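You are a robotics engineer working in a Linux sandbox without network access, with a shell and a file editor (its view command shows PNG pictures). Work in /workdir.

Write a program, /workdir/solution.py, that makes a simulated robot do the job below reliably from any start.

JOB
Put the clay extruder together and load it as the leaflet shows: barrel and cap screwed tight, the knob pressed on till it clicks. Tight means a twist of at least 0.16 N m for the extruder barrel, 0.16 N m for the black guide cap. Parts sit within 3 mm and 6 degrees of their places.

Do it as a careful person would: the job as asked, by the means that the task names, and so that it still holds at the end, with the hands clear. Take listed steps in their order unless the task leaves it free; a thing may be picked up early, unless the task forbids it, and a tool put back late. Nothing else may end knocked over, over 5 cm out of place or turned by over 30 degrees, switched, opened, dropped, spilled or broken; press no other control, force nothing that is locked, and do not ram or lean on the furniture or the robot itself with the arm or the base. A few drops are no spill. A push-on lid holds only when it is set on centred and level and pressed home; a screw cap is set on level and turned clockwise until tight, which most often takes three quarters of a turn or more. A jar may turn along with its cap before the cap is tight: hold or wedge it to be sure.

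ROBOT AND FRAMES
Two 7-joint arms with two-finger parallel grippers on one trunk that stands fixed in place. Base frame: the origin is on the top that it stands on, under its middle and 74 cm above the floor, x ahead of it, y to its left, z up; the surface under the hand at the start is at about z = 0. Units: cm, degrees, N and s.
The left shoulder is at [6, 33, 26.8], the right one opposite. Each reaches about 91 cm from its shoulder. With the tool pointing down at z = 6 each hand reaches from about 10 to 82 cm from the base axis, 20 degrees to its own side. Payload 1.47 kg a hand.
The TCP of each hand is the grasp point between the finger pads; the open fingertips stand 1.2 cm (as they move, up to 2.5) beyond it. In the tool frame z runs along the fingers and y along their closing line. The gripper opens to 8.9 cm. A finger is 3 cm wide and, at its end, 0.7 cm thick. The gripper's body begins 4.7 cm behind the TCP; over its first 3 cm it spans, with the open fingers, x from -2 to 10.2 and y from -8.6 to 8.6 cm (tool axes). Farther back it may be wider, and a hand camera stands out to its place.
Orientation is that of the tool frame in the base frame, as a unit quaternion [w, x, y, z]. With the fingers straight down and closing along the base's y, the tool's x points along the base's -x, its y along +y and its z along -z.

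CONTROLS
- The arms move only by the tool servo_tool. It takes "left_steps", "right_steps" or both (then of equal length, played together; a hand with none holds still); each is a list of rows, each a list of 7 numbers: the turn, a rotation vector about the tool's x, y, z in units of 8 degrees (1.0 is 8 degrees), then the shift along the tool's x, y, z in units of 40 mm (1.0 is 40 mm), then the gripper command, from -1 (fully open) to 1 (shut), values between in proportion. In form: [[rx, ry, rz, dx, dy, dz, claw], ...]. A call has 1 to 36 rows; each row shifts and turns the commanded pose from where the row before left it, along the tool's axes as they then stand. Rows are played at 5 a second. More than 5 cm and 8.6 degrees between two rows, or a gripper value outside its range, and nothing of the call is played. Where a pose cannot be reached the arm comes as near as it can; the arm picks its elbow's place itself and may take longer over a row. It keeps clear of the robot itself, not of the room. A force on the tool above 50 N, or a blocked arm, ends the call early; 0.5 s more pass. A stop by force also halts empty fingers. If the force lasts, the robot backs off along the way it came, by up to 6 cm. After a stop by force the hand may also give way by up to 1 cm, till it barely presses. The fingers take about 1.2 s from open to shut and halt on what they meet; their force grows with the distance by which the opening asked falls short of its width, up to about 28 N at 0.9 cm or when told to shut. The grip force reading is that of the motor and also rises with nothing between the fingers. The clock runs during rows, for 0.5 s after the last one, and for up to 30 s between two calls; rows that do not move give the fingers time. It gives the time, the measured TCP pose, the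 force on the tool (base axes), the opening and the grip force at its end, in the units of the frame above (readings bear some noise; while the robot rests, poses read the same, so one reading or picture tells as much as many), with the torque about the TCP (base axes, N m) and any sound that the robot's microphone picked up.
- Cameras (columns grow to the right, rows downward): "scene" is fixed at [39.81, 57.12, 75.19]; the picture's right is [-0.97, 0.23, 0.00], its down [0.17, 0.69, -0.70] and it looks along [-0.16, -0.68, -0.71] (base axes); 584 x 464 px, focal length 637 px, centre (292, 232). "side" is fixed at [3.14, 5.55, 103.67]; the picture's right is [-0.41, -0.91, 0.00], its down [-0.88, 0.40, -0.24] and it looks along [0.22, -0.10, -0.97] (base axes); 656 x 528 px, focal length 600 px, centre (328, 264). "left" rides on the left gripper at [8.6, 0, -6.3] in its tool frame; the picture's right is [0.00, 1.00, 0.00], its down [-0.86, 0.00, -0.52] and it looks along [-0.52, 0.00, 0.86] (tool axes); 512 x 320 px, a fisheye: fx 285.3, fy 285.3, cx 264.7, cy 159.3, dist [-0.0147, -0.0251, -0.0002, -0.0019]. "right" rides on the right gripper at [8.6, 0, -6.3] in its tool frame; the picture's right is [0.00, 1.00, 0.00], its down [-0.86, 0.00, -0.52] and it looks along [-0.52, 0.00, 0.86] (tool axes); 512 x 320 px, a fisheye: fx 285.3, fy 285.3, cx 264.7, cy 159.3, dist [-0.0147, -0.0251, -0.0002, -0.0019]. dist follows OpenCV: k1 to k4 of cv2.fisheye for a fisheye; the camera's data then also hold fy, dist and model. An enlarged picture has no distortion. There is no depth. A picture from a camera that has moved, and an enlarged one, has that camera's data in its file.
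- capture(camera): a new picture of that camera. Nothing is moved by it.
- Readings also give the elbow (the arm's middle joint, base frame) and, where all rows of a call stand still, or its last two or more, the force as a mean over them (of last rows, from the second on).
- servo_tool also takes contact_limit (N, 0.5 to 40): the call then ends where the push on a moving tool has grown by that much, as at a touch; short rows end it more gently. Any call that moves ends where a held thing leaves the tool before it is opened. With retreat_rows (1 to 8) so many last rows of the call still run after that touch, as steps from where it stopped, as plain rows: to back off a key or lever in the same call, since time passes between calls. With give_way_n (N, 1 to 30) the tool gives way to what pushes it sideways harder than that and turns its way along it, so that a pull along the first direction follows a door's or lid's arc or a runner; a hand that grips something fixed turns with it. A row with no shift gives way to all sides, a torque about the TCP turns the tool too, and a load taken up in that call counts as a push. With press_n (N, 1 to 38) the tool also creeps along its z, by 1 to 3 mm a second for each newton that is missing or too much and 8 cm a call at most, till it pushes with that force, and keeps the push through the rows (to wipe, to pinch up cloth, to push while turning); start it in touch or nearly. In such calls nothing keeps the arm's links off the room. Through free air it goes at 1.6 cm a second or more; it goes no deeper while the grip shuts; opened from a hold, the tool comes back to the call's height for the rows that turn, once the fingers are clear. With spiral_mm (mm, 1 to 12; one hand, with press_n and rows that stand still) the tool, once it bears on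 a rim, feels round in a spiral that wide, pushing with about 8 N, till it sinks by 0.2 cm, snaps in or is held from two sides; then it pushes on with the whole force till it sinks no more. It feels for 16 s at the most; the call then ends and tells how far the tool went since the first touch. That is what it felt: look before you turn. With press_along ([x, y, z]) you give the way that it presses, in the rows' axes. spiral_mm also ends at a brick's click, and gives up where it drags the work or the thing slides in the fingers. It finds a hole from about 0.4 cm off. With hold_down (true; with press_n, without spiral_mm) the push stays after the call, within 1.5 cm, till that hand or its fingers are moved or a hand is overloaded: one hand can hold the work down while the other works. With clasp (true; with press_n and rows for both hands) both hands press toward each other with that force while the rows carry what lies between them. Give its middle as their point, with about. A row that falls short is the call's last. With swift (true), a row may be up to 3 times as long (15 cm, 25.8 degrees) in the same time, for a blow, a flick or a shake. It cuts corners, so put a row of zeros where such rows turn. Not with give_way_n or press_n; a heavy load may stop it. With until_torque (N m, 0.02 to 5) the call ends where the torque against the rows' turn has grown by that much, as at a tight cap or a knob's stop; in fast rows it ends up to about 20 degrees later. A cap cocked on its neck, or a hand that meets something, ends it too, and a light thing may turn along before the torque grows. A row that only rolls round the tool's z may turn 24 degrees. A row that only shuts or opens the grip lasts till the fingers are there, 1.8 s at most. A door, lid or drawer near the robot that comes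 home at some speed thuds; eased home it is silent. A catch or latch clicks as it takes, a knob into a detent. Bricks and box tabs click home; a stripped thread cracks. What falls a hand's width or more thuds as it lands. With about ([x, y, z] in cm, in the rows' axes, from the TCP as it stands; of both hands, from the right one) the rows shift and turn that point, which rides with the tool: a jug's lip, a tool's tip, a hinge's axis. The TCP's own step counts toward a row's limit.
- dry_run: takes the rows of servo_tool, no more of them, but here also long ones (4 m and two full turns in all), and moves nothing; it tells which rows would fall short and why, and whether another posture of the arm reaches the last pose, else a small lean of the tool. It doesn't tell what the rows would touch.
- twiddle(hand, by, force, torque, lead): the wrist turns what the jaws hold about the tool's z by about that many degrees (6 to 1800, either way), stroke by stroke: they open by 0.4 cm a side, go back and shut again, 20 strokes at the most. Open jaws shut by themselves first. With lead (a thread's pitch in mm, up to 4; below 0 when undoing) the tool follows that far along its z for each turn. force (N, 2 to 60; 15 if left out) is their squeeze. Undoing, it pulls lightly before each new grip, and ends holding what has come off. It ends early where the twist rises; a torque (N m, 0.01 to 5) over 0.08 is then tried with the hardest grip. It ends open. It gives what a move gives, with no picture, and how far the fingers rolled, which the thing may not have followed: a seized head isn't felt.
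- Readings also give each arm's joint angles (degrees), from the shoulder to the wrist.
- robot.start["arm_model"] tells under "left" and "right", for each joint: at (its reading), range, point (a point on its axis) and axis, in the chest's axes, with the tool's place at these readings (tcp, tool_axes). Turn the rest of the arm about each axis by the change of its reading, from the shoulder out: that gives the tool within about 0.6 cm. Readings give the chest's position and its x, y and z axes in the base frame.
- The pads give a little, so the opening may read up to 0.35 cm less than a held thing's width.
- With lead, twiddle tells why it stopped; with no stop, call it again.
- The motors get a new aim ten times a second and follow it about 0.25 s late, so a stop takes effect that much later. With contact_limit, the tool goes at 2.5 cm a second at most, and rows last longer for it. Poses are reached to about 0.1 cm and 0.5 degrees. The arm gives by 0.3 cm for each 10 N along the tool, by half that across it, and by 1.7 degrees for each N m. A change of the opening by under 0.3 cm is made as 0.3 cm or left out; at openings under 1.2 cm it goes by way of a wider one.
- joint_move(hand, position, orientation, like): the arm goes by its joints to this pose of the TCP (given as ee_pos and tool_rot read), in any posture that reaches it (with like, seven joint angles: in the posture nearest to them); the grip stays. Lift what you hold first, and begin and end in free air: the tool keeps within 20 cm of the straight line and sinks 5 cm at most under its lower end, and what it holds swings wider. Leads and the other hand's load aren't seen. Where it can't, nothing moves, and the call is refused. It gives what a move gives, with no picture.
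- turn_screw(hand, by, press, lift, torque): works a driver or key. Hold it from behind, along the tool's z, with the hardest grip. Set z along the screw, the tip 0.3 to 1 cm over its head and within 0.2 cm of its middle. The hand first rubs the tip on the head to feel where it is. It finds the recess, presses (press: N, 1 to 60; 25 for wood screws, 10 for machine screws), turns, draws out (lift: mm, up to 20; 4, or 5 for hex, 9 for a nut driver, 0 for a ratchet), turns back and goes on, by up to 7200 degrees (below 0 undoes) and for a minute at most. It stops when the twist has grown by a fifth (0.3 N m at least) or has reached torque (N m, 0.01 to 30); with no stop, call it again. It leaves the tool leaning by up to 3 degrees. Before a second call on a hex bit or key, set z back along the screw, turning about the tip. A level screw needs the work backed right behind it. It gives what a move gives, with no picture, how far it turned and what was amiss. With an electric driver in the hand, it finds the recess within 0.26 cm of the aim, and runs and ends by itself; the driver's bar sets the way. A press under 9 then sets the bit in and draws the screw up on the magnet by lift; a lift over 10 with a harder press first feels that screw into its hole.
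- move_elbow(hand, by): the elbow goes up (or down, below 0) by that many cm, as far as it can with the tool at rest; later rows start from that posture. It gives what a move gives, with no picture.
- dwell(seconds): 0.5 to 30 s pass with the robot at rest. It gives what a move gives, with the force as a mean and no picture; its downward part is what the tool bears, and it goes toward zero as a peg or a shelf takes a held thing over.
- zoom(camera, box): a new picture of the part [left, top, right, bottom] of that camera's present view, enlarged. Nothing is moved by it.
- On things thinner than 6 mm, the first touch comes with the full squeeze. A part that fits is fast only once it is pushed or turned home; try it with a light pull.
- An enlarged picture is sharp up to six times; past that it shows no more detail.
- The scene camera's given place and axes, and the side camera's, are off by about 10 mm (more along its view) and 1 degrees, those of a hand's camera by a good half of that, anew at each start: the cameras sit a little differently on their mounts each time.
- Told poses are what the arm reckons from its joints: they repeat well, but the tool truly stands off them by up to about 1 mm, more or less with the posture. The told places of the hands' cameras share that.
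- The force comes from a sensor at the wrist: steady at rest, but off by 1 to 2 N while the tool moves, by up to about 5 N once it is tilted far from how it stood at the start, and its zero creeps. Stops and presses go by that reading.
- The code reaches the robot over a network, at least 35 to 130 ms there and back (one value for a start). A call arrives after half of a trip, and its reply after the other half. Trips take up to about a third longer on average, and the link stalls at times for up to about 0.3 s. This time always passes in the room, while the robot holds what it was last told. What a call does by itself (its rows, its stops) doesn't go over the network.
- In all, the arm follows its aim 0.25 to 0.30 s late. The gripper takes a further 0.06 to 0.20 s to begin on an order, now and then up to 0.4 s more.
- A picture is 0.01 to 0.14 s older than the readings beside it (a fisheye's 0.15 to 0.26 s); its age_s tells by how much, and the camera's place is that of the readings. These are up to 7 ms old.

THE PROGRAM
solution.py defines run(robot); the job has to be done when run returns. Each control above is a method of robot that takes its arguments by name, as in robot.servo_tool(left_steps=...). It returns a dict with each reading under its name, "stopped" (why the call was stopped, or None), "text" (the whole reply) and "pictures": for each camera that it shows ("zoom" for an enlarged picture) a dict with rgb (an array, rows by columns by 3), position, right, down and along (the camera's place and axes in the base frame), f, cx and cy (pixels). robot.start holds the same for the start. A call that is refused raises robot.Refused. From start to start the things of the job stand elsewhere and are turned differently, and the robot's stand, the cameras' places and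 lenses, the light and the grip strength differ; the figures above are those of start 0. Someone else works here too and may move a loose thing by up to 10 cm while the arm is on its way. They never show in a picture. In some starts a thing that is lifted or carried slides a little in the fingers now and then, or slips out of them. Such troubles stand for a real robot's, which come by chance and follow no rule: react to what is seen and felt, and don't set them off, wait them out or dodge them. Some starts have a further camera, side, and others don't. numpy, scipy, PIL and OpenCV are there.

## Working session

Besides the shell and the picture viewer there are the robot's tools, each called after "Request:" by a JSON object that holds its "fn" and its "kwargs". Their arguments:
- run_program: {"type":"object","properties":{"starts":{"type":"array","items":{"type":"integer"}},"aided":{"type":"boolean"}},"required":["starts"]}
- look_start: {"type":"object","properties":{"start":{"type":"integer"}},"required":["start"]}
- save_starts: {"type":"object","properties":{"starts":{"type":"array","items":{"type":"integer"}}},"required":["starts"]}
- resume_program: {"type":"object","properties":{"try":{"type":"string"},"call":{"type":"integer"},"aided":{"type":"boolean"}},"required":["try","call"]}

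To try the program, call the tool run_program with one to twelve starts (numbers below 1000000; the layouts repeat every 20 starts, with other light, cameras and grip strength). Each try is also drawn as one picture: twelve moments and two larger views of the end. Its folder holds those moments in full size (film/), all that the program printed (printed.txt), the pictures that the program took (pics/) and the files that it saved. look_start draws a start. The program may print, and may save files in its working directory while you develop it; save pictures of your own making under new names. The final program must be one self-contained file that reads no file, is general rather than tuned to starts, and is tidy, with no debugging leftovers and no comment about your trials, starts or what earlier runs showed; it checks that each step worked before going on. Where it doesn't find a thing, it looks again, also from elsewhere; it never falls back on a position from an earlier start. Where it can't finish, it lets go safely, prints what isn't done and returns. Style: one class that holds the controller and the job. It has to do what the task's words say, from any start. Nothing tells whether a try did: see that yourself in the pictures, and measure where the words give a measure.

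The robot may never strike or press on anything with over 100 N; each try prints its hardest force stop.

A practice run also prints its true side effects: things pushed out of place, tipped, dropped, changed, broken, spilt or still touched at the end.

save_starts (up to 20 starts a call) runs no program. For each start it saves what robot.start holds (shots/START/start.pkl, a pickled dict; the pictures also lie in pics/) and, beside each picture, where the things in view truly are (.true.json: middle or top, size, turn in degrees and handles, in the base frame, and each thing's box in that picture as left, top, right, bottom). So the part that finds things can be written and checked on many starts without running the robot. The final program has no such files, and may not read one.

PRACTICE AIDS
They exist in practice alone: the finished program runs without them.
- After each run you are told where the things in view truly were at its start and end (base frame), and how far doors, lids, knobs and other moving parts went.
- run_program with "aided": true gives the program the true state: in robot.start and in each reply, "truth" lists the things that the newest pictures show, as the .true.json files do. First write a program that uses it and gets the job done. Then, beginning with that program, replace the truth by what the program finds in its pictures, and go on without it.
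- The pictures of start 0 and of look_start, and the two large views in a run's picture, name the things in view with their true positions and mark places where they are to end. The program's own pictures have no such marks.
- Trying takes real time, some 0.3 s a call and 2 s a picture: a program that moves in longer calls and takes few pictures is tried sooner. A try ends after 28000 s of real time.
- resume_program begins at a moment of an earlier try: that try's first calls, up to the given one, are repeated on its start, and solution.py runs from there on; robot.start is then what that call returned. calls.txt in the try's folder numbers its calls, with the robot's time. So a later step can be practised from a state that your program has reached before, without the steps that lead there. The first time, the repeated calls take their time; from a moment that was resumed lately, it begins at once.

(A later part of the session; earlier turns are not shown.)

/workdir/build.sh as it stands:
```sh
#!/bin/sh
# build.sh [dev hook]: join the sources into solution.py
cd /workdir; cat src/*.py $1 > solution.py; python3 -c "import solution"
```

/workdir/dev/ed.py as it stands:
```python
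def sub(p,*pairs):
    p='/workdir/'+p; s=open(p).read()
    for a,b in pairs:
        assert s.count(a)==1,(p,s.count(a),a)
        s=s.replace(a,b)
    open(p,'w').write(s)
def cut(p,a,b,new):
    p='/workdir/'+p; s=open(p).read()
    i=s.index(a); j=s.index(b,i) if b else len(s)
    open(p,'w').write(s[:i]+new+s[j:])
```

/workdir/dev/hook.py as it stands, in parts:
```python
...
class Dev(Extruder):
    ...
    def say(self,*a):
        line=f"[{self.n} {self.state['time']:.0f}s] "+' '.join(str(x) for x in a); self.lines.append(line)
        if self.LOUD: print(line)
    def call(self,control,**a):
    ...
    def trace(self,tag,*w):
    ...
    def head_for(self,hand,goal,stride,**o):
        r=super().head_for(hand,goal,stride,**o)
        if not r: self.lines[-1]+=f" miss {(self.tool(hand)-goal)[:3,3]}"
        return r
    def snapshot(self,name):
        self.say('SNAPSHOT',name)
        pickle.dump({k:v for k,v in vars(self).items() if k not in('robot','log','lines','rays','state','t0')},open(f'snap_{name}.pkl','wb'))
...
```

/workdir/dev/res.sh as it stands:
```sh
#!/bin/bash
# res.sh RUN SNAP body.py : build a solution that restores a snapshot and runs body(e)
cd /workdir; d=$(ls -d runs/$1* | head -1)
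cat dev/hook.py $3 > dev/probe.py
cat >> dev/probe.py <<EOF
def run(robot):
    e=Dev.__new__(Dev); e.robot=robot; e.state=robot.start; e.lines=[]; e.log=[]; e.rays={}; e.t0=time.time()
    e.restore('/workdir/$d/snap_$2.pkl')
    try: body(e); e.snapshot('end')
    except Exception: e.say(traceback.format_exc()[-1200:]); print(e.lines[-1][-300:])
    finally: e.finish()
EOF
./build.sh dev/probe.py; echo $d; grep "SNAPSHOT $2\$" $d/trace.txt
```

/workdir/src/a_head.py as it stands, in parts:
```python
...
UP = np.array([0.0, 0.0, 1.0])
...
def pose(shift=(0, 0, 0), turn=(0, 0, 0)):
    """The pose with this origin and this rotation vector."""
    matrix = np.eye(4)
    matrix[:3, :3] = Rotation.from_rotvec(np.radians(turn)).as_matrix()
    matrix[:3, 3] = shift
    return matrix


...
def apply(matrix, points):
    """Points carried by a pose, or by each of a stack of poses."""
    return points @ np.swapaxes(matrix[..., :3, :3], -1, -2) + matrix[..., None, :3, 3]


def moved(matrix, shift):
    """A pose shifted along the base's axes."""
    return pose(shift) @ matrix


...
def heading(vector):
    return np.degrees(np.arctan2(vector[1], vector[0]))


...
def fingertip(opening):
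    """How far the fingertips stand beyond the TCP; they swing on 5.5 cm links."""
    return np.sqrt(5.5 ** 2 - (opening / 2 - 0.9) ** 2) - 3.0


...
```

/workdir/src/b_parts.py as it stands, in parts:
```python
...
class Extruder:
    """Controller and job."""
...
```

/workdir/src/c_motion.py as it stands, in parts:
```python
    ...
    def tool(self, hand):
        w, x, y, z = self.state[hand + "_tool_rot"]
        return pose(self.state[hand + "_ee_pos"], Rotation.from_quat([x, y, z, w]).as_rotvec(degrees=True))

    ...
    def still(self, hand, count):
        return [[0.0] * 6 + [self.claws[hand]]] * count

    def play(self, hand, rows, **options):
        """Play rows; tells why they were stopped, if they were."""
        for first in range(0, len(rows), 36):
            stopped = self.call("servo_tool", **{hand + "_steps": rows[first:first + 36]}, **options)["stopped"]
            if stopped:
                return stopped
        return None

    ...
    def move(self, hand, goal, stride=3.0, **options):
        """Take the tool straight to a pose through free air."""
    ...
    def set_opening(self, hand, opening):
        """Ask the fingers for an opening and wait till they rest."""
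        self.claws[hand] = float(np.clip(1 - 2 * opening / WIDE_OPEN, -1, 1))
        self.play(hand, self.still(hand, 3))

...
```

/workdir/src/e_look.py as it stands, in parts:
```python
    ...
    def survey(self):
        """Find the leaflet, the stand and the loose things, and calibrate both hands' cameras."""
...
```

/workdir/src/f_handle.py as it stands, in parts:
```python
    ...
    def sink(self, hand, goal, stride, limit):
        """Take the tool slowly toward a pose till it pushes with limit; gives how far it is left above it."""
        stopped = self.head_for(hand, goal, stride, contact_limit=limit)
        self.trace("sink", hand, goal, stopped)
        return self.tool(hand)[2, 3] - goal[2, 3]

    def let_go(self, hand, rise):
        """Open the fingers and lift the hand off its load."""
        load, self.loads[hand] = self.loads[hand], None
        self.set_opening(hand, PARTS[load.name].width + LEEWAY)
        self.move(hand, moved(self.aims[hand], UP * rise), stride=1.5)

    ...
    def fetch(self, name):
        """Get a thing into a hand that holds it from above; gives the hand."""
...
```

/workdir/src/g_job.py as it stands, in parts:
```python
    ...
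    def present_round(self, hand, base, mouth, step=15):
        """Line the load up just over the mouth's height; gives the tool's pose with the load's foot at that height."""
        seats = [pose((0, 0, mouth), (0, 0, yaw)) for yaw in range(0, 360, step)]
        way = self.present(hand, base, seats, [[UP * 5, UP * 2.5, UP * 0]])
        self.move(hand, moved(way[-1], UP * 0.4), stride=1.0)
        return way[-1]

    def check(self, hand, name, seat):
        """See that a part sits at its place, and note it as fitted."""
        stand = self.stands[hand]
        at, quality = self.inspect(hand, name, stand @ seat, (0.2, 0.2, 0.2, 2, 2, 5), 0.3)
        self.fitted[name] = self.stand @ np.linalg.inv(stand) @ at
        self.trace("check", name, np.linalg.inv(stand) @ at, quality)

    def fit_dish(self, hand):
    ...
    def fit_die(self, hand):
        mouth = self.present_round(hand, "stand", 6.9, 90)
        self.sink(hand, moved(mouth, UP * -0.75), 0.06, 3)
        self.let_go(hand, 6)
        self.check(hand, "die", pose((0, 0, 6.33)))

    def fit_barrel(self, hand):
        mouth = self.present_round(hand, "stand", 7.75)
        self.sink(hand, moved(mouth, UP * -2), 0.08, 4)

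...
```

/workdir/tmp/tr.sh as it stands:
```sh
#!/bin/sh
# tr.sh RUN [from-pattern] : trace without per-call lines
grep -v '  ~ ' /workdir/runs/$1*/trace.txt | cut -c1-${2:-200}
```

Request:
{"fn": "resume_program", "kwargs": {"try": "017_start24", "call": 132, "aided": true}}

```text
start 24: the program ran to its end; ended at 320 s after 51 calls; force stops 0; side effects: ext barrel is still touched; picture: runs/018_start24/film.png
truly, at the start (base frame, cm): catch dish middle [48.3, 29.0, 0.9], turned 101.0 degrees; red die middle [16.1, 10.4, 0.7], turned -37.0 degrees; brown clay plug middle [44.2, 2.0, 1.2], turned -145.0 degrees; white clay plug middle [43.4, -24.3, 1.2], turned -82.0 degrees; plunger middle [43.3, -5.4, 3.4], turned 16.0 degrees; extruder barrel middle [34.8, 16.4, 2.5], turned -118.0 degrees; black guide cap middle [22.9, -23.6, 0.8], turned 52.0 degrees; orange palm knob middle [44.4, -17.8, 1.1], turned 94.0 degrees; clay extruder leaflet middle [58.1, -6.7, 13.3], turned -90.0 degrees; green die middle [26.5, 16.0, 0.7], turned -90.0 degrees; yellow die middle [27.5, 30.0, 0.7], turned -90.0 degrees
truly, at the end (base frame, cm): catch dish middle [30.5, 1.0, 1.7], turned -90.0 degrees; red die middle [32.5, 1.0, 7.0], turned -90.0 degrees; brown clay plug middle [44.2, 2.0, 1.2], turned -145.0 degrees; white clay plug middle [43.4, -24.3, 1.2], turned -82.0 degrees; plunger middle [43.3, -5.4, 3.4], turned 16.0 degrees; extruder barrel middle [32.5, 1.0, 10.6], turned -66.0 degrees; black guide cap middle [22.9, -23.6, 0.8], turned 52.0 degrees; orange palm knob middle [44.4, -17.8, 1.1], turned 94.0 degrees; green die middle [26.5, 16.0, 0.7], turned -90.0 degrees; clay extruder leaflet middle [58.1, -6.7, 13.3],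 turned -90.0 degrees; yellow die middle [27.5, 30.0, 0.7], turned -90.0 degrees
```

```bash
cd /workdir && tmp/tr.sh 018 190 | tail -16; tail -6 runs/018*/trace.txt | grep "~" | cut -c1-170
```

```text
[145 244s] feel barrel q 0.37 0.40 open 4.36 d [ 0.04  0.02 -0.1 ] [ 0.  -0.3  0. ] mid [1.21 0.03 1.01] err [-0.07 -0.08  0.02] true z 13.7 tilt 94 yaw -115.0 vs 59
[147 252s] sink left [ 0.05 -0.01  0.42] foot [ 6.57 23.41  2.96] F [-0.3, -0.5, -0.5] [0.1, -0.06, -0.01]
[152 260s] hover barrel right cost 3.1 yaw -120 tilt 45 score 0.86 err [-0.02  0.05  0.  ] true z 2.5 tilt 95 yaw -70.0 vs 59
[154 264s] inspect barrel q 0.47 err [ 0.   -0.01  0.  ] true z 2.5 tilt 95 yaw -70.0 vs 59
[159 273s] feel barrel q 0.57 0.51 open 4.36 d [0.01 0.   0.01] [-0.  -0.2  0. ] mid [0.93 0.   1.96] err [ 0.04  0.06 -0.05] true z 13.5 tilt 95 yaw -67.0 vs 58
[164 279s] feel barrel q 0.61 0.48 open 4.36 d [-0.    0.01  0.01] [-0.  -0.1  0. ] mid [0.93 0.01 1.97] err [-0.02 -0.04 -0.11] true z 15.2 tilt 0 yaw -66.0 vs 120
[166 288s] sink left [0.02 0.03 0.22] foot [ 4.55 20.02 -0.07] F [-0.7, 0.0, 0.1] [-0.01, -0.06, -0.05]
[171 298s] hover barrel right cost 1.2 yaw 0 tilt -0 score 0.83 err [-0.05  0.05  0.  ] true z 4.0 tilt 0 yaw -66.0 vs 120
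[173 302s] inspect barrel q 0.54 err [-0.02  0.08 -0.  ] true z 4.0 tilt 0 yaw -66.0 vs 120
[178 310s] feel barrel q 0.43 0.55 open 4.4 d [-0.06  0.02  0.06] [ 0.1  0.2 -0. ] mid [-0.03  0.02  3.  ] err [ 0.02  0.08 -0.04] true z 15.0 tilt 0 yaw -66.0 vs 120
[178 310s] SNAPSHOT barrel_held
[181 313s] feel barrel q 0.64 0.57 open 4.4 d [-0.  0.  0.] [ 0.1 -0.   0. ] mid [-0.03  0.03  3.  ] err [-0.03  0.03 -0.07] true z 16.8 tilt 0 yaw -66.0 vs 120
[181 313s] base stand q 0.62 d [ 0.   -0.03  0.  ]
[183 320s] sink left [ 0.03 -0.    0.77] foot [ 0.02 -0.03  6.52] F [-0.6, -0.7, -0.2] [0.06, -0.04, -0.02]
[183 320s] SNAPSHOT end
[183 320s] real 48s
[182 315s]   ~ servo r 6 [-0.05 -0.03 15.14] yaw 0.0 [ 0.11 -0.11] F [0.0, -0.3, -1.5] [0.04, 0.01, 0.0] o 4.4 23.8  miss [-0.01  0.01 -0.01]
[183 320s]   ~ servo r 32 [-0.01 -0.03 13.52] yaw 0.0 [ 0.11 -0.11] F [-0.6, -0.7, -0.2] [0.06, -0.04, -0.02] o 4.4 24.0 {'stopped': "stopped in row 22 (right hand): the 
```

```bash
cd /workdir && cat > tmp/b.py <<'E'
def body(e):
    h='right'
    for k in range(2):
        r=e.call('twiddle',hand=h,by=900,force=20,torque=0.25,lead=2.5); e.say(r['text'][:900].split('left_ee')[0], r['text'][-500:])
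        e.call('capture',camera=h); e.say(e.truth['barrel'])
E
dev/res.sh 018 end tmp/b.py
```

```text
runs/018_start24
[183 320s] SNAPSHOT end
```

Request:
{"fn": "resume_program", "kwargs": {"try": "018_start24", "call": 183, "aided": true}}

```text
start 24: the program ran to its end; ended at 402 s after 4 calls; force stops 0; side effects: none; picture: runs/019_start24/film.png
truly, at the start (base frame, cm): catch dish middle [48.3, 29.0, 0.9], turned 101.0 degrees; red die middle [16.1, 10.4, 0.7], turned -37.0 degrees; brown clay plug middle [44.2, 2.0, 1.2], turned -145.0 degrees; white clay plug middle [43.4, -24.3, 1.2], turned -82.0 degrees; plunger middle [43.3, -5.4, 3.4], turned 16.0 degrees; extruder barrel middle [34.8, 16.4, 2.5], turned -118.0 degrees; black guide cap middle [22.9, -23.6, 0.8], turned 52.0 degrees; orange palm knob middle [44.4, -17.8, 1.1], turned 94.0 degrees; clay extruder leaflet middle [58.1, -6.7, 13.3], turned -90.0 degrees; green die middle [26.5, 16.0, 0.7], turned -90.0 degrees; yellow die middle [27.5, 30.0, 0.7], turned -90.0 degrees
truly, at the end (base frame, cm): catch dish middle [30.5, 1.0, 1.7], turned -90.0 degrees; red die middle [32.5, 1.0, 7.0], turned -90.0 degrees; brown clay plug middle [44.2, 2.0, 1.2], turned -145.0 degrees; white clay plug middle [43.4, -24.3, 1.2], turned -82.0 degrees; plunger middle [43.3, -5.4, 3.4], turned 16.0 degrees; extruder barrel middle [32.5, 1.0, 10.0], turned -61.0 degrees; black guide cap middle [22.9, -23.6, 0.8], turned 52.0 degrees; orange palm knob middle [44.4, -17.8, 1.1], turned 94.0 degrees; green die middle [26.5, 16.0, 0.7], turned -90.0 degrees; clay extruder leaflet middle [58.1, -6.7, 13.3], turned -90.0 degrees; yellow die middle [27.5, 30.0, 0.7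], turned -90.0 degrees
```

```bash
cd /workdir && cut -c1-700 runs/019*/trace.txt
```

```text
[184 375s]   ~ twidd r 0 [ 0.02  0.01 13.13] yaw -180.4 [ 0.46 -0.46] F [-0.3, -0.2, -0.2] [0.03, -0.04, 0.0] o 6.64 0.1 {'fingers rolled': '900.0', 'strokes': '6'}
[184 375s] time: 375.0
 left_elbow: [-4.21, 32.98, 54.79]
right_ee_pos: [32.49, 1.04, 13.12]
right_tool_rot: [0.004, 1.0, -0.004, 0.004]
right_ft_force: [-0.3, -0.2, -0.2]
right_mean force: [-0.21, -0.28, -0.24]
right_wrist_torque: [0.03, -0.04, 0.0]
right_opening: 6.64
right_grasp_force: 0.1
right_joint angles: [32.8, 0.7, 19.6, 133.4, -1.3, 46.1, 53.8]
right_elbow: [9.5, -28.69, 56.0]
chest position: [-0.02, -0.01, 26.81]
chest axes: [[1.0, 0.0, 0.0], [0.0, 1.0, 0.0], [0.0, 0.0, 1.0]]
fingers rolled: 900.0
strokes: 6
[185 375s] {'name': 'extruder barrel', 'centre': [32.5, 1.0, 10.1], 'size': [5.4, 5.4, 8.0], 'yaw': 113.0, 'tilt': 0, 'foot_top_z': [6.1, 14.1]}
[186 402s]   ~ twidd r 0 [ 0.04  0.02 13.03] yaw -122.0 [ 0.31 -0.09] F [-0.1, -0.2, -0.1] [0.04, -0.01, 0.02] o 6.64 0.0 {'stopped': 'the twist at the wrist rose to the torque asked for', 'fingers rolled': '177.0', 'strokes': '4'}
[186 402s] time: 402.0
 3.02]
right_tool_rot: [0.002, 0.875, 0.485, 0.002]
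right_ft_force: [-0.1, -0.2, -0.1]
right_mean force: [-0.19, -0.23, -0.17]
right_wrist_torque: [0.04, -0.01, 0.02]
right_opening: 6.64
right_grasp_force: 0.0
right_joint angles: [30.3, 0.6, 21.9, 133.7, -0.7, 45.6, -5.3]
right_elbow: [9.5, -28.69, 56.0]
chest position: [-0.02, -0.01, 26.81]
chest axes: [[1.0, 0.0, 0.0], [0.0, 1.0, 0.0], [0.0, 0.0, 1.0]]
fingers rolled: 177.0
strokes: 4
stopped: the twist at the wrist rose to the torque asked for
[187 402s] {'name': 'extruder barrel', 'centre': [32.5, 1.0, 10.0], 'size': [5.4, 5.4, 8.0], 'yaw': -61.0, 'tilt': 0, 'foot_top_z': [6.0, 14.0]}
[187 402s] SNAPSHOT end
[187 402s] real 29s
```

```bash
cd /workdir && cat > tmp/b.py <<'E'
def body(e):
    h='right'; e.set_opening(h,0)
    def roll(d):
        r=e.call('servo_tool',right_steps=[[0,0,d/8,0,0,0,1]]+[[0,0,0,0,0,0,1]]*3); e.lines.pop()
        r2=e.call('dwell',seconds=1); y=heading(e.tool(h)[:,1]); e.call('capture',camera=h)
        e.say(f"{d} tool {y:.1f} barrel {e.truth['barrel']['yaw']} Tz {r['right_wrist_torque'][2]} {r2['right_wrist_torque'][2]}",r['stopped'] or '',[k for k in r if 'sound' in k or 'hear' in k])
    for d in (-1,-1,-1,-2,-2,-3,-5,-10,10,5,5,3,3,3,3,3,3,3,4,4,5,5,8,8): roll(d)
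E
dev/res.sh 019 end tmp/b.py
```

```text
runs/019_start24
[187 402s] SNAPSHOT end
```

Request:
{"fn": "resume_program", "kwargs": {"try": "019_start24", "call": 187, "aided": true}}

```text
start 24: the program ran to its end; ended at 477 s after 73 calls; force stops 0; side effects: ext barrel is still touched; picture: runs/020_start24/film.png
truly, at the start (base frame, cm): catch dish middle [48.3, 29.0, 0.9], turned 101.0 degrees; red die middle [16.1, 10.4, 0.7], turned -37.0 degrees; brown clay plug middle [44.2, 2.0, 1.2], turned -145.0 degrees; white clay plug middle [43.4, -24.3, 1.2], turned -82.0 degrees; plunger middle [43.3, -5.4, 3.4], turned 16.0 degrees; extruder barrel middle [34.8, 16.4, 2.5], turned -118.0 degrees; black guide cap middle [22.9, -23.6, 0.8], turned 52.0 degrees; orange palm knob middle [44.4, -17.8, 1.1], turned 94.0 degrees; clay extruder leaflet middle [58.1, -6.7, 13.3], turned -90.0 degrees; green die middle [26.5, 16.0, 0.7], turned -90.0 degrees; yellow die middle [27.5, 30.0, 0.7], turned -90.0 degrees
truly, at the end (base frame, cm): catch dish middle [30.5, 1.0, 1.7], turned -90.0 degrees; brown clay plug middle [44.2, 2.0, 1.2], turned -145.0 degrees; white clay plug middle [43.4, -24.3, 1.2], turned -82.0 degrees; plunger middle [43.3, -5.4, 3.4], turned 16.0 degrees; extruder barrel middle [32.5, 1.0, 10.0], turned -66.0 degrees; black guide cap middle [22.9, -23.6, 0.8], turned 52.0 degrees; orange palm knob middle [44.4, -17.8, 1.1], turned 94.0 degrees; green die middle [26.5, 16.0, 0.7], turned -90.0 degrees; clay extruder leaflet middle [58.1, -6.7, 13.3], turned -90.0 degrees; yellow die middle [27.5, 30.0, 0.7], turned -90.0 degrees
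```

```bash
cd /workdir && cut -c1-200 runs/020*/trace.txt
```

```text
[188 404s]   ~ servo r 3 [ 0.03  0.03 13.07] yaw -122.0 [ 0.31 -0.09] F [-0.2, -0.4, -0.1] [0.06, -0.03, 0.03] o 4.36 23.7 
[191 407s] -1 tool -31.3 barrel -61.0 Tz -0.15 -0.17  []
[194 410s] -1 tool -30.5 barrel -61.0 Tz -0.16 -0.12  []
[197 413s] -1 tool -29.3 barrel -61.0 Tz -0.14 -0.12  []
[200 416s] -2 tool -27.7 barrel -61.0 Tz -0.19 -0.18  []
[203 419s] -2 tool -25.6 barrel -59.0 Tz -0.26 -0.24  []
[206 422s] -3 tool -22.4 barrel -56.0 Tz -0.2 -0.18  []
[209 425s] -5 tool -17.2 barrel -51.0 Tz -0.13 -0.13  []
[212 428s] -10 tool -7.3 barrel -41.0 Tz -0.01 0.0  []
[215 431s] 10 tool -16.7 barrel -50.0 Tz 0.14 0.14  []
[218 434s] 5 tool -21.5 barrel -55.0 Tz 0.21 0.2  []
[221 437s] 5 tool -26.7 barrel -60.0 Tz 0.31 0.25  []
[224 440s] 3 tool -29.3 barrel -63.0 Tz 0.3 0.28  []
[227 443s] 3 tool -32.8 barrel -66.0 Tz 0.28 0.27  []
[230 446s] 3 tool -35.1 barrel -66.0 Tz 0.49 0.5  []
[233 450s] 3 tool -38.3 barrel -66.0 Tz 0.45 0.45  []
[236 452s] 3 tool -41.5 barrel -66.0 Tz 0.37 0.37  []
[239 456s] 3 tool -44.7 barrel -66.0 Tz 0.33 0.31  []
[242 459s] 3 tool -47.7 barrel -66.0 Tz 0.29 0.27  []
[245 462s] 4 tool -51.9 barrel -66.0 Tz 0.14 0.14  []
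[248 465s] 4 tool -55.4 barrel -66.0 Tz 0.35 0.33  []
[251 468s] 5 tool -60.3 barrel -66.0 Tz 0.47 0.47  []
[254 471s] 5 tool -65.3 barrel -66.0 Tz 0.34 0.33  []
[257 474s] 8 tool -73.8 barrel -66.0 Tz 0.14 0.13  []
[260 477s] 8 tool -81.3 barrel -66.0 Tz 0.51 0.47  []
[260 477s] SNAPSHOT end
[260 477s] real 41s
```

```bash
cd /workdir && python3 - <<'E'
import sys; sys.path.insert(0,'dev')
from ed import *
cut('src/g_job.py','    def fit_barrel',None,'''    def screw(self, hand):
        for _ in range(4):
            reply = self.call("twiddle", hand=hand, by=720, force=20, torque=0.26, lead=2.0)
            if reply["stopped"]:
                break
        self.aims[hand] = self.tool(hand)

    def fit_barrel(self, hand):
        mouth = self.present_round(hand, "stand", 7.75)
        self.sink(hand, moved(mouth, UP * -2), 0.08, 4)
        self.screw(hand)
        self.let_go(hand, 6)
        self.check(hand, "barrel", pose((0, 0, 6.0)))

    def fit_plug(self, hand):
        name = self.loads[hand].name
        mouth = self.present_round(hand, "barrel", 14.0)
        self.sink(hand, moved(mouth, UP * -0.9), 0.06, 3)
        self.let_go(hand, 4)
        self.check(hand, name, pose((0, 0, 7.72 if name == "brown plug" else 10.14)))

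    def fit_plunger(self, hand):
        mouth = self.present_round(hand, "barrel", 14.0)
        self.sink(hand, moved(mouth, UP * -1.9), 0.06, 3)
        self.let_go(hand, 6)
        self.check(hand, "plunger", pose((0, 0, 12.56)))

    def fit_cap(self, hand):
        mouth = self.present_round(hand, "plunger", 19.4)
        self.sink(hand, moved(mouth, UP * -6.8), 0.1, 3)
        self.snapshot("cap_on")
        self.screw(hand)
        self.let_go(hand, 8)
        self.check(hand, "cap", pose((0, 0, 12.85)))

    def fit_knob(self, hand):
        mouth = self.present_round(hand, "plunger", 19.4)
        self.sink(hand, moved(mouth, UP * -1.2), 0.05, 3)

    def assemble(self):
        self.survey()
        self.trace("surveyed")
        self.fit_dish(self.fetch("dish"))
        self.fit_die(self.fetch("die"))
        self.fit_barrel(self.fetch("barrel"))


def run(robot):
    Extruder(robot).assemble()
''')
E
cat > tmp/b.py <<'E'
def body(e):
    h='right'; e.aims[h]=e.tool(h); e.let_go(h,6); e.check(h,'barrel',pose((0,0,6.0)))
    e.fit_plug(e.fetch('brown plug')); e.fit_plug(e.fetch('white plug')); e.fit_plunger(e.fetch('plunger')); e.fit_cap(e.fetch('cap')); e.fit_knob(e.fetch('knob'))
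E
dev/res.sh 019 end tmp/b.py
```

```text
runs/019_start24
[187 402s] SNAPSHOT end
```

Request:
{"fn": "resume_program", "kwargs": {"try": "019_start24", "call": 187, "aided": true}}

```text
start 24: the program ran to its end; ended at 658 s after 99 calls; force stops 0; side effects: ext knob is still touched; picture: runs/021_start24/film.png
truly, at the start (base frame, cm): catch dish middle [48.3, 29.0, 0.9], turned 101.0 degrees; red die middle [16.1, 10.4, 0.7], turned -37.0 degrees; brown clay plug middle [44.2, 2.0, 1.2], turned -145.0 degrees; white clay plug middle [43.4, -24.3, 1.2], turned -82.0 degrees; plunger middle [43.3, -5.4, 3.4], turned 16.0 degrees; extruder barrel middle [34.8, 16.4, 2.5], turned -118.0 degrees; black guide cap middle [22.9, -23.6, 0.8], turned 52.0 degrees; orange palm knob middle [44.4, -17.8, 1.1], turned 94.0 degrees; clay extruder leaflet middle [58.1, -6.7, 13.3], turned -90.0 degrees; green die middle [26.5, 16.0, 0.7], turned -90.0 degrees; yellow die middle [27.5, 30.0, 0.7], turned -90.0 degrees
truly, at the end (base frame, cm): catch dish middle [30.5, 1.0, 1.7], turned -90.0 degrees; plunger middle [32.6, 1.0, 15.9], turned 16.0 degrees; extruder barrel middle [32.5, 1.0, 10.0], turned -60.0 degrees; black guide cap middle [32.5, 1.0, 14.0], turned 74.0 degrees; orange palm knob middle [32.6, 1.0, 19.7], turned 93.0 degrees; green die middle [26.5, 16.0, 0.7], turned -90.0 degrees; clay extruder leaflet middle [58.1, -6.7, 13.3], turned -90.0 degrees; yellow die middle [27.5, 30.0, 0.7], turned -90.0 degrees
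```

```bash
cd /workdir && tmp/tr.sh 021 170; grep "~ twid" runs/021*/trace.txt | cut -c1-250
```

```text
[190 405s] inspect barrel q 0.64 err [ 0.01  0.01 -0.15] true z 10.0 tilt 0 yaw -61.0 vs -0
[190 405s] check barrel [ 0.03 -0.03  5.86] [-0.   0.1 -0.2] q 0.64
[190 405s] SNAPSHOT brown_plug
[194 411s] hover brown plug right cost 1.2 yaw -30 tilt -0 score 0.87 err [-0.05 -0.01  0.01] true z 1.2 tilt 0 yaw -145.0 vs -0
[196 416s] inspect brown plug q 0.89 err [-0.05  0.05  0.01] true z 1.2 tilt 0 yaw -145.0 vs -0
[201 423s] feel brown plug q 0.54 0.81 open 3.17 d [-0.07  0.03  0.02] [-0.   0.8  0. ] mid [-0.06  0.03  2.38] err [ 0.09 -0.02  0.05] true z 12.2 tilt 0 yaw -145.0 vs 0
[201 423s] SNAPSHOT brown_plug_held
[204 426s] feel brown plug q 0.84 0.84 open 3.17 d [-0.  0.  0.] [ 0.  0. -0.] mid [-0.06  0.03  2.38] err [ 0.05  0.07 -0.01] true z 20.2 tilt 1 yaw -115.0 vs 30
[204 426s] base barrel q 0.62 d [-0.01  0.02  0.  ]
[206 433s] sink left [-0.02 -0.02 -0.06] foot [-0.01 -0.02 13.04] F [-0.5, -0.6, -0.6] [0.09, -0.07, 0.02]
[209 436s] inspect brown plug q 0.00 err [0.07 0.03 0.02] true z 8.9 tilt 0 yaw -119.0 vs -0
[209 436s] check brown plug [0.   0.   7.72] [0. 0. 0.] q 0.00
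[209 436s] SNAPSHOT white_plug
[212 441s] hover white plug right cost 1.0 yaw -60 tilt -0 score 0.89 err [-0.04 -0.01  0.01] true z 1.2 tilt 0 yaw -82.0 vs -0
[214 446s] inspect white plug q 0.92 err [ 0.02 -0.04  0.01] true z 1.2 tilt 0 yaw -82.0 vs 0
[219 453s] feel white plug q 0.80 0.80 open 3.17 d [0.01 0.02 0.03] [-0.   0.1  0. ] mid [0.04 0.02 2.37] err [ 0.01 -0.03  0.06] true z 12.2 tilt 0 yaw -82.0 vs -0
[219 453s] SNAPSHOT white_plug_held
[222 456s] feel white plug q 0.88 0.84 open 3.17 d [-0. -0.  0.] [ 0.  0. -0.] mid [0.03 0.02 2.38] err [ 0.08  0.04 -0.01] true z 20.2 tilt 0 yaw -22.0 vs 60
[222 456s] base barrel q 0.66 d [-0.02  0.03  0.  ]
[224 464s] sink left [ 0.02 -0.03 -0.04] foot [ 0.02 -0.04 13.06] F [-0.1, -0.3, -0.6] [0.05, -0.01, 0.01]
[227 467s] inspect white plug q 0.00 err [-0.13  0.13  0.04] true z 11.3 tilt 0 yaw -16.0 vs -0
[227 467s] check white plug [ 0.    0.   10.14] [0. 0. 0.] q 0.00
[227 467s] SNAPSHOT plunger
[230 472s] hover plunger right cost 0.2 yaw 0 tilt -0 score 0.89 err [0.07 0.01 0.  ] true z 3.4 tilt 0 yaw 16.0 vs -0
[232 476s] inspect plunger q 0.73 err [0.08 0.   0.  ] true z 3.4 tilt 0 yaw 16.0 vs -0
[237 484s] feel plunger q 0.54 0.54 open 1.21 d [-0.02  0.03 -0.02] [ 0.1 -0.1 -0. ] mid [-0.01  0.03  1.44] err [-0.01  0.08  0.05] true z 14.4 tilt 0 yaw 16.0 vs -0
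[237 484s] SNAPSHOT plunger_held
[240 487s] feel plunger q 0.70 0.57 open 1.21 d [-0.    0.   -0.01] [ 0.   0.1 -0. ] mid [-0.01  0.04  1.43] err [0.01 0.04 0.09] true z 22.3 tilt 0 yaw 16.0 vs -0
[240 487s] base barrel q 0.67 d [-0.02  0.01 -0.  ]
[242 496s] sink left [0.04 0.01 0.42] foot [ 0.04  0.   12.52] F [0.1, -0.3, 0.1] [0.05, 0.01, 0.02]
[245 500s] inspect plunger q 0.69 err [-0.    0.05  0.06] true z 15.9 tilt 0 yaw 16.0 vs 0
[245 500s] check plunger [-0.08  0.01 12.57] [-0.1  0.   0.1] q 0.69
[245 500s] SNAPSHOT cap
[253 510s] hover cap left cost 2.2 yaw -15 tilt -0 score 0.97 err [ 0.01 -0.13  0.  ] true z 0.8 tilt 0 yaw 52.0 vs 0
[255 515s] inspect cap q 0.45 err [ 0.05 -0.07  0.  ] true z 0.8 tilt 0 yaw 52.0 vs 0
[260 522s] feel cap q 0.38 0.74 open 5.61 d [ 0.06 -0.04 -0.07] [ 0.1 -0.4  0. ] mid [ 0.02 -0.04  1.59] err [-0.1  -0.11  0.06] true z 11.9 tilt 0 yaw 52.0 vs 0
[260 522s] SNAPSHOT cap_held
[263 525s] feel cap q 0.81 0.74 open 5.61 d [ 0. -0.  0.] [ 0.  0. -0.] mid [ 0.02 -0.05  1.59] err [-0.09 -0.13  0.04] true z 25.1 tilt 1 yaw 67.0 vs 15
[263 525s] base plunger q 0.63 d [-0.02 -0.08 -0.  ]
[266 541s] sink left [-0.06 -0.02  1.2 ] foot [-0.06 -0.02 13.8 ] F [-0.4, -0.2, 0.6] [-0.05, -0.02, -0.02]
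[266 541s] SNAPSHOT cap_on
[271 631s] inspect cap q 0.81 err [ 0.   -0.14 -0.02] true z 14.0 tilt 0 yaw 74.0 vs 1
[271 631s] check cap [-0.02 -0.08 13.18] [-0.   0.   0.4] q 0.81
[271 631s] SNAPSHOT knob
[274 635s] hover knob left cost 0.8 yaw 0 tilt -0 score 0.87 err [ 0.03 -0.21  0.  ] true z 1.1 tilt 0 yaw 94.0 vs -0
[276 639s] inspect knob q 0.89 err [ 0.06 -0.14  0.02] true z 1.1 tilt 0 yaw 94.0 vs 1
[281 647s] feel knob q 0.43 0.81 open 3.81 d [ 0.04 -0.05 -0.06] [ 0. -1. -0.] mid [ 0.06 -0.05  1.51] err [-0.1  -0.07  0.13] true z 12.1 tilt 0 yaw 94.0 vs 1
[281 647s] SNAPSHOT knob_held
[284 650s] feel knob q 0.90 0.85 open 3.81 d [-0.    0.    0.01] [0. 0. 0.] mid [ 0.06 -0.04  1.51] err [-0.14 -0.08 -0.04] true z 25.5 tilt 1 yaw 93.0 vs 0
[284 650s] base plunger q 0.49 d [-0.01 -0.1  -0.  ]
[286 658s] sink left [ 0.02 -0.03  0.42] foot [ 0.02 -0.03 18.62] F [0.0, 0.7, 0.7] [-0.14, 0.0, 0.0]
[286 658s] SNAPSHOT end
[286 658s] real 107s
[267 591s]   ~ twidd l 0 [ 0.03  0.06 15.91] yaw -0.3 [-0.58 -0.46] F [-0.1, 0.5, -0.2] [-0.11, -0.01, -0.01] o 7.0 0.1 {'fingers rolled': '720.0', 'strokes': '5'}
[268 628s]   ~ twidd l 0 [-0.    0.02 15.73] yaw 58.1 [-1.06 -0.45] F [0.0, 0.3, 0.2] [-0.08, 0.0, -0.01] o 7.0 0.1 {'stopped': 'the twist at the wrist rose to the torque asked for', 'fingers rolled': '329.0', 'strokes': '4'}
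```

```bash
cd /workdir && cat > tmp/b.py <<'E'
def body(e):
    h='left'
    for k in range(22):
        e.head_for(h,moved(e.aims[h],UP*-0.08),0.04); e.aims[h]=e.aims[h]
        if k%3==2: e.call('capture',camera=h); e.say(e.truth['knob']['foot_top_z'],e.truth['plunger']['foot_top_z'])
        if abs(e.state['left_ft_force'][2])>32: break
    e.let_go(h,5); e.check(h,'knob',pose((0,0,18.3))); e.call('capture',camera='scene'); e.call('zoom',camera='scene',box=[200,120,340,260])
Dev.distance=staticmethod(lambda a,b:0)
E
dev/res.sh 021 end tmp/b.py
```

```text
runs/021_start24
[286 658s] SNAPSHOT end
```

Request:
{"fn": "resume_program", "kwargs": {"try": "021_start24", "call": 286, "aided": true}}

```text
start 24: the program ran to its end; ended at 689 s after 34 calls; force stops 0; side effects: none; picture: runs/022_start24/film.png
truly, at the start (base frame, cm): catch dish middle [48.3, 29.0, 0.9], turned 101.0 degrees; red die middle [16.1, 10.4, 0.7], turned -37.0 degrees; brown clay plug middle [44.2, 2.0, 1.2], turned -145.0 degrees; white clay plug middle [43.4, -24.3, 1.2], turned -82.0 degrees; plunger middle [43.3, -5.4, 3.4], turned 16.0 degrees; extruder barrel middle [34.8, 16.4, 2.5], turned -118.0 degrees; black guide cap middle [22.9, -23.6, 0.8], turned 52.0 degrees; orange palm knob middle [44.4, -17.8, 1.1], turned 94.0 degrees; clay extruder leaflet middle [58.1, -6.7, 13.3], turned -90.0 degrees; green die middle [26.5, 16.0, 0.7], turned -90.0 degrees; yellow die middle [27.5, 30.0, 0.7], turned -90.0 degrees
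truly, at the end (base frame, cm): catch dish middle [30.5, 1.0, 1.7], turned -90.0 degrees; plunger middle [32.5, 1.0, 15.9], turned 18.0 degrees; extruder barrel middle [32.5, 1.0, 10.0], turned -60.0 degrees; black guide cap middle [32.5, 1.0, 14.0], turned 74.0 degrees; orange palm knob middle [32.5, 1.0, 19.6], turned 94.0 degrees; green die middle [26.5, 16.0, 0.7], turned -90.0 degrees; clay extruder leaflet middle [58.1, -6.7, 13.3], turned -90.0 degrees; yellow die middle [27.5, 30.0, 0.7], turned -90.0 degrees
```

```bash
cd /workdir && sed 's/yaw.* F/F/' runs/022*/trace.txt | cut -c1-220
```

```text
[287 659s]   ~ servo l 3 [ 0.11 -0.01 21.26] F [-0.1, 0.8, 2.0] [-0.14, 0.0, 0.0] o 3.81 24.6  miss [ 0.02 -0.06  0.1 ]
[288 660s]   ~ servo l 3 [ 0.11 -0.01 21.26] F [-0.1, 0.7, 2.1] [-0.14, -0.01, -0.01] o 3.81 23.8  miss [ 0.02 -0.06  0.18]
[289 662s]   ~ servo l 3 [ 0.12 -0.03 21.24] F [-0.4, 0.9, 3.7] [-0.1, 0.01, 0.0] o 3.81 23.2  miss [ 0.03 -0.08  0.24]
[290 662s] [18.6, 20.8] [12.4, 19.3]
[291 663s]   ~ servo l 3 [ 0.13 -0.03 21.23] F [-1.0, 0.9, 5.8] [-0.06, -0.04, -0.01] o 3.81 24.1  miss [ 0.04 -0.08  0.31]
[292 664s]   ~ servo l 3 [ 0.11 -0.01 21.23] F [-0.5, 0.8, 7.2] [-0.13, -0.04, -0.01] o 3.81 24.2  miss [ 0.02 -0.06  0.39]
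[293 665s]   ~ servo l 3 [ 0.11 -0.01 21.23] F [-0.5, 0.8, 7.2] [-0.14, -0.04, -0.01] o 3.81 23.6  miss [ 0.02 -0.06  0.47]
[294 665s] [18.6, 20.8] [12.4, 19.3]
[295 667s]   ~ servo l 3 [ 0.13 -0.03 21.22] F [-1.0, 1.1, 9.1] [-0.12, -0.01, -0.01] o 3.81 23.8  miss [ 0.04 -0.08  0.54]
[296 668s]   ~ servo l 3 [ 0.14 -0.04 21.19] F [-1.3, 1.2, 10.6] [-0.09, -0.01, -0.01] o 3.81 23.9  miss [ 0.05 -0.09  0.59]
[297 669s]   ~ servo l 3 [ 0.14 -0.06 21.19] F [-1.6, 1.9, 12.3] [-0.06, 0.01, -0.01] o 3.81 24.0  miss [ 0.05 -0.11  0.67]
[298 669s] [18.5, 20.8] [12.4, 19.3]
[299 670s]   ~ servo l 3 [ 0.15 -0.06 21.18] F [-1.7, 1.9, 12.4] [-0.06, 0.01, -0.01] o 3.81 24.2  miss [ 0.06 -0.11  0.74]
[300 671s]   ~ servo l 3 [ 0.16 -0.08 21.17] F [-2.1, 2.6, 14.0] [-0.05, 0.02, -0.01] o 3.81 23.7  miss [ 0.07 -0.13  0.81]
[301 673s]   ~ servo l 3 [ 0.17 -0.12 21.14] F [-2.7, 3.3, 15.7] [-0.04, 0.04, -0.01] o 3.81 23.6  miss [ 0.08 -0.17  0.86]
[302 673s] [18.5, 20.8] [12.4, 19.3]
[303 674s]   ~ servo l 3 [ 0.17 -0.13 21.14] F [-2.7, 3.1, 15.7] [-0.03, 0.03, -0.01] o 3.81 24.3  miss [ 0.08 -0.18  0.94]
[304 675s]   ~ servo l 3 [ 0.18 -0.09 21.03] F [-3.1, 3.4, 16.5] [0.05, 0.07, -0.01] o 3.81 23.6 {'heard': 'snap'} miss [ 0.09 -0.14  0.91]
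[305 676s]   ~ servo l 3 [ 0.2  -0.11 21.01] F [-3.5, 4.2, 18.0] [0.05, 0.08, -0.01] o 3.81 23.9  miss [ 0.11 -0.16  0.97]
[306 676s] [18.4, 20.7] [12.4, 19.3]
[307 678s]   ~ servo l 3 [ 0.19 -0.09 21.  ] F [-2.5, 3.2, 19.1] [0.03, 0.05, -0.01] o 3.81 23.9  miss [ 0.1  -0.14  1.04]
[308 679s]   ~ servo l 3 [ 0.19 -0.09 20.99] F [-2.5, 3.1, 19.2] [0.03, 0.06, -0.01] o 3.81 23.6  miss [ 0.1  -0.14  1.11]
[309 680s]   ~ servo l 3 [ 0.23 -0.12 20.84] F [-3.3, 4.2, 18.6] [0.13, 0.07, -0.02] o 3.81 24.3  miss [ 0.14 -0.17  1.04]
[310 680s] [18.4, 20.7] [12.4, 19.3]
[311 681s]   ~ servo l 3 [ 0.22 -0.09 20.83] F [-2.9, 3.3, 18.9] [0.04, 0.03, -0.02] o 3.81 24.1  miss [ 0.13 -0.14  1.11]
[312 682s]   ~ servo l 3 [ 0.21 -0.16 20.69] F [-2.1, 3.7, 17.9] [0.0, 0.02, -0.03] o 3.81 24.5  miss [ 0.12 -0.21  1.05]
[313 684s]   ~ servo l 3 [ 0.22 -0.16 20.68] F [-2.4, 2.9, 18.8] [-0.03, 0.02, -0.02] o 3.81 24.1  miss [ 0.13 -0.21  1.12]
[314 684s] [18.4, 20.7] [12.4, 19.3]
[315 685s]   ~ servo l 3 [ 0.22 -0.16 20.67] F [-2.8, 3.3, 20.5] [-0.03, 0.04, -0.02] o 3.81 24.3  miss [ 0.13 -0.21  1.19]
[316 687s]   ~ servo l 3 [ 0.23 -0.13 20.73] F [0.1, 0.0, 0.0] [-0.05, 0.0, -0.01] o 5.61 0.0 
[317 689s]   ~ servo l 5 [ 0.06  0.03 24.45] F [-0.1, 0.3, 0.1] [-0.07, -0.03, -0.02] o 5.61 0.0  miss [-0.03 -0.02 -0.03]
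[318 689s] inspect knob q 0.93 err [-0.1  -0.1  -0.01] true z 19.6 tilt 0 yaw 94.0 vs 0
[318 689s] check knob [-0.12 -0.05 18.5 ] [-0.3 -0.4  0. ] q 0.93
[320 689s] SNAPSHOT end
[320 689s] real 29s
```

```bash
cd /workdir && cat > tmp/b.py <<'E'
def body(e):
    h='left'; L=e.loads[h]; top=apply(e.tool(h)@L.pose,UP[None]*2.2)[0]
    e.let_go(h,3); e.check(h,'knob',pose((0,0,18.62))); e.set_opening(h,0)
    g=e.aims[h].copy(); g[:3,3]=top+UP*(fingertip(0)+0.3); e.move(h,g)
    e.sink(h,moved(g,UP*-1),0.06,3)
    for n in (12,20,28):
        e.play(h,e.still(h,10),press_n=n); e.call('capture',camera=h); e.say(e.truth['knob']['foot_top_z'],e.truth['plunger']['foot_top_z'])
    e.aims[h]=e.tool(h); e.move(h,moved(g,UP*3)); e.set_opening(h,5.6); e.check(h,'knob',pose((0,0,18.5)))
E
dev/res.sh 021 end tmp/b.py
```

```text
runs/021_start24
[286 658s] SNAPSHOT end
```

Request:
{"fn": "resume_program", "kwargs": {"try": "021_start24", "call": 286, "aided": true}}

```text
start 24: the program ran to its end; ended at 679 s after 16 calls; force stops 0; side effects: none; picture: runs/023_start24/film.png
truly, at the start (base frame, cm): catch dish middle [48.3, 29.0, 0.9], turned 101.0 degrees; red die middle [16.1, 10.4, 0.7], turned -37.0 degrees; brown clay plug middle [44.2, 2.0, 1.2], turned -145.0 degrees; white clay plug middle [43.4, -24.3, 1.2], turned -82.0 degrees; plunger middle [43.3, -5.4, 3.4], turned 16.0 degrees; extruder barrel middle [34.8, 16.4, 2.5], turned -118.0 degrees; black guide cap middle [22.9, -23.6, 0.8], turned 52.0 degrees; orange palm knob middle [44.4, -17.8, 1.1], turned 94.0 degrees; clay extruder leaflet middle [58.1, -6.7, 13.3], turned -90.0 degrees; green die middle [26.5, 16.0, 0.7], turned -90.0 degrees; yellow die middle [27.5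, 30.0, 0.7], turned -90.0 degrees
truly, at the end (base frame, cm): catch dish middle [30.5, 1.0, 1.7], turned -90.0 degrees; plunger middle [32.5, 1.0, 15.9], turned 16.0 degrees; extruder barrel middle [32.5, 1.0, 10.0], turned -60.0 degrees; black guide cap middle [32.5, 1.0, 14.0], turned 74.0 degrees; orange palm knob middle [32.5, 1.0, 19.6], turned 92.0 degrees; green die middle [26.5, 16.0, 0.7], turned -90.0 degrees; clay extruder leaflet middle [58.1, -6.7, 13.3], turned -90.0 degrees; yellow die middle [27.5, 30.0, 0.7], turned -90.0 degrees
```

```bash
cd /workdir && sed 's/yaw.* F/F/' runs/023*/trace.txt | cut -c1-220
```

```text
[287 660s]   ~ servo l 3 [ 0.1  -0.   21.27] F [0.1, 0.7, -0.4] [-0.14, 0.01, 0.0] o 5.61 0.0 
[288 661s]   ~ servo l 4 [ 0.12  0.08 24.26] F [0.0, 0.5, -0.2] [-0.12, -0.01, -0.01] o 5.61 0.0  miss [0.03 0.03 0.02]
[289 661s] inspect knob q 0.96 err [-0.13 -0.1   0.05] true z 19.7 tilt 0 yaw 93.0 vs -0
[289 661s] check knob [-0.05 -0.05 18.66] [-0.4 -0.4 -0.6] q 0.96
[290 663s]   ~ servo l 3 [ 0.12  0.07 24.24] F [0.0, 0.5, -0.2] [-0.11, -0.01, -0.02] o 0.0 19.5 
[291 664s]   ~ servo l 2 [-0.   -0.02 23.56] F [-0.1, 0.6, 0.1] [-0.13, -0.03, 0.0] o 0.0 19.2  miss [-0.01  0.01 -0.02]
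[292 667s]   ~ servo l 18 [ 0.04 -0.05 23.34] F [-0.3, 0.2, 0.5] [-0.06, -0.05, -0.01] o 0.0 19.6 {'stopped': "stopped in row 9 (left hand): the force on the tool changed by as much as was asked; the commanded pose now l
[292 667s] sink left [ 0.03 -0.02  0.76] foot  F [-0.3, 0.2, 0.5] [-0.06, -0.05, -0.01]
[293 669s]   ~ servo l 10 [ 0.1  -0.17 23.29] F [-0.5, 1.5, 11.5] [-0.02, 0.01, -0.01] o 0.0 17.8 
[294 669s] [18.5, 20.8] [12.4, 19.3]
[295 672s]   ~ servo l 10 [ 0.14 -0.25 23.14] F [-2.5, 3.2, 20.0] [0.07, 0.16, -0.01] o 0.0 19.5 {'heard': 'snap'}
[296 672s] [18.4, 20.7] [12.4, 19.3]
[297 674s]   ~ servo l 10 [ 0.18 -0.33 23.16] F [-4.4, 4.2, 27.9] [0.12, 0.26, -0.01] o 0.0 19.1 
[298 674s] [18.3, 20.8] [12.3, 19.3]
[299 676s]   ~ servo l 3 [-0.14  0.27 24.79] F [0.0, 0.7, -0.1] [-0.14, -0.01, -0.01] o 0.0 19.4  miss [-0.15  0.3  -1.79]
[300 677s]   ~ servo l 2 [-0.05 -0.11 26.62] F [0.0, 0.2, -0.1] [-0.07, -0.02, -0.02] o 0.0 19.6  miss [-0.06 -0.08  0.04]
[301 679s]   ~ servo l 3 [-0.04 -0.11 26.61] F [0.2, 0.3, -0.2] [-0.07, 0.01, -0.02] o 5.57 0.2 
[302 679s] inspect knob q 0.87 err [-0.09 -0.11  0.01] true z 19.6 tilt 0 yaw 92.0 vs 0
[302 679s] check knob [-0.11 -0.05 18.51] [-0.2 -0.1 -0.1] q 0.87
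[302 679s] SNAPSHOT end
[302 679s] real 14s
```

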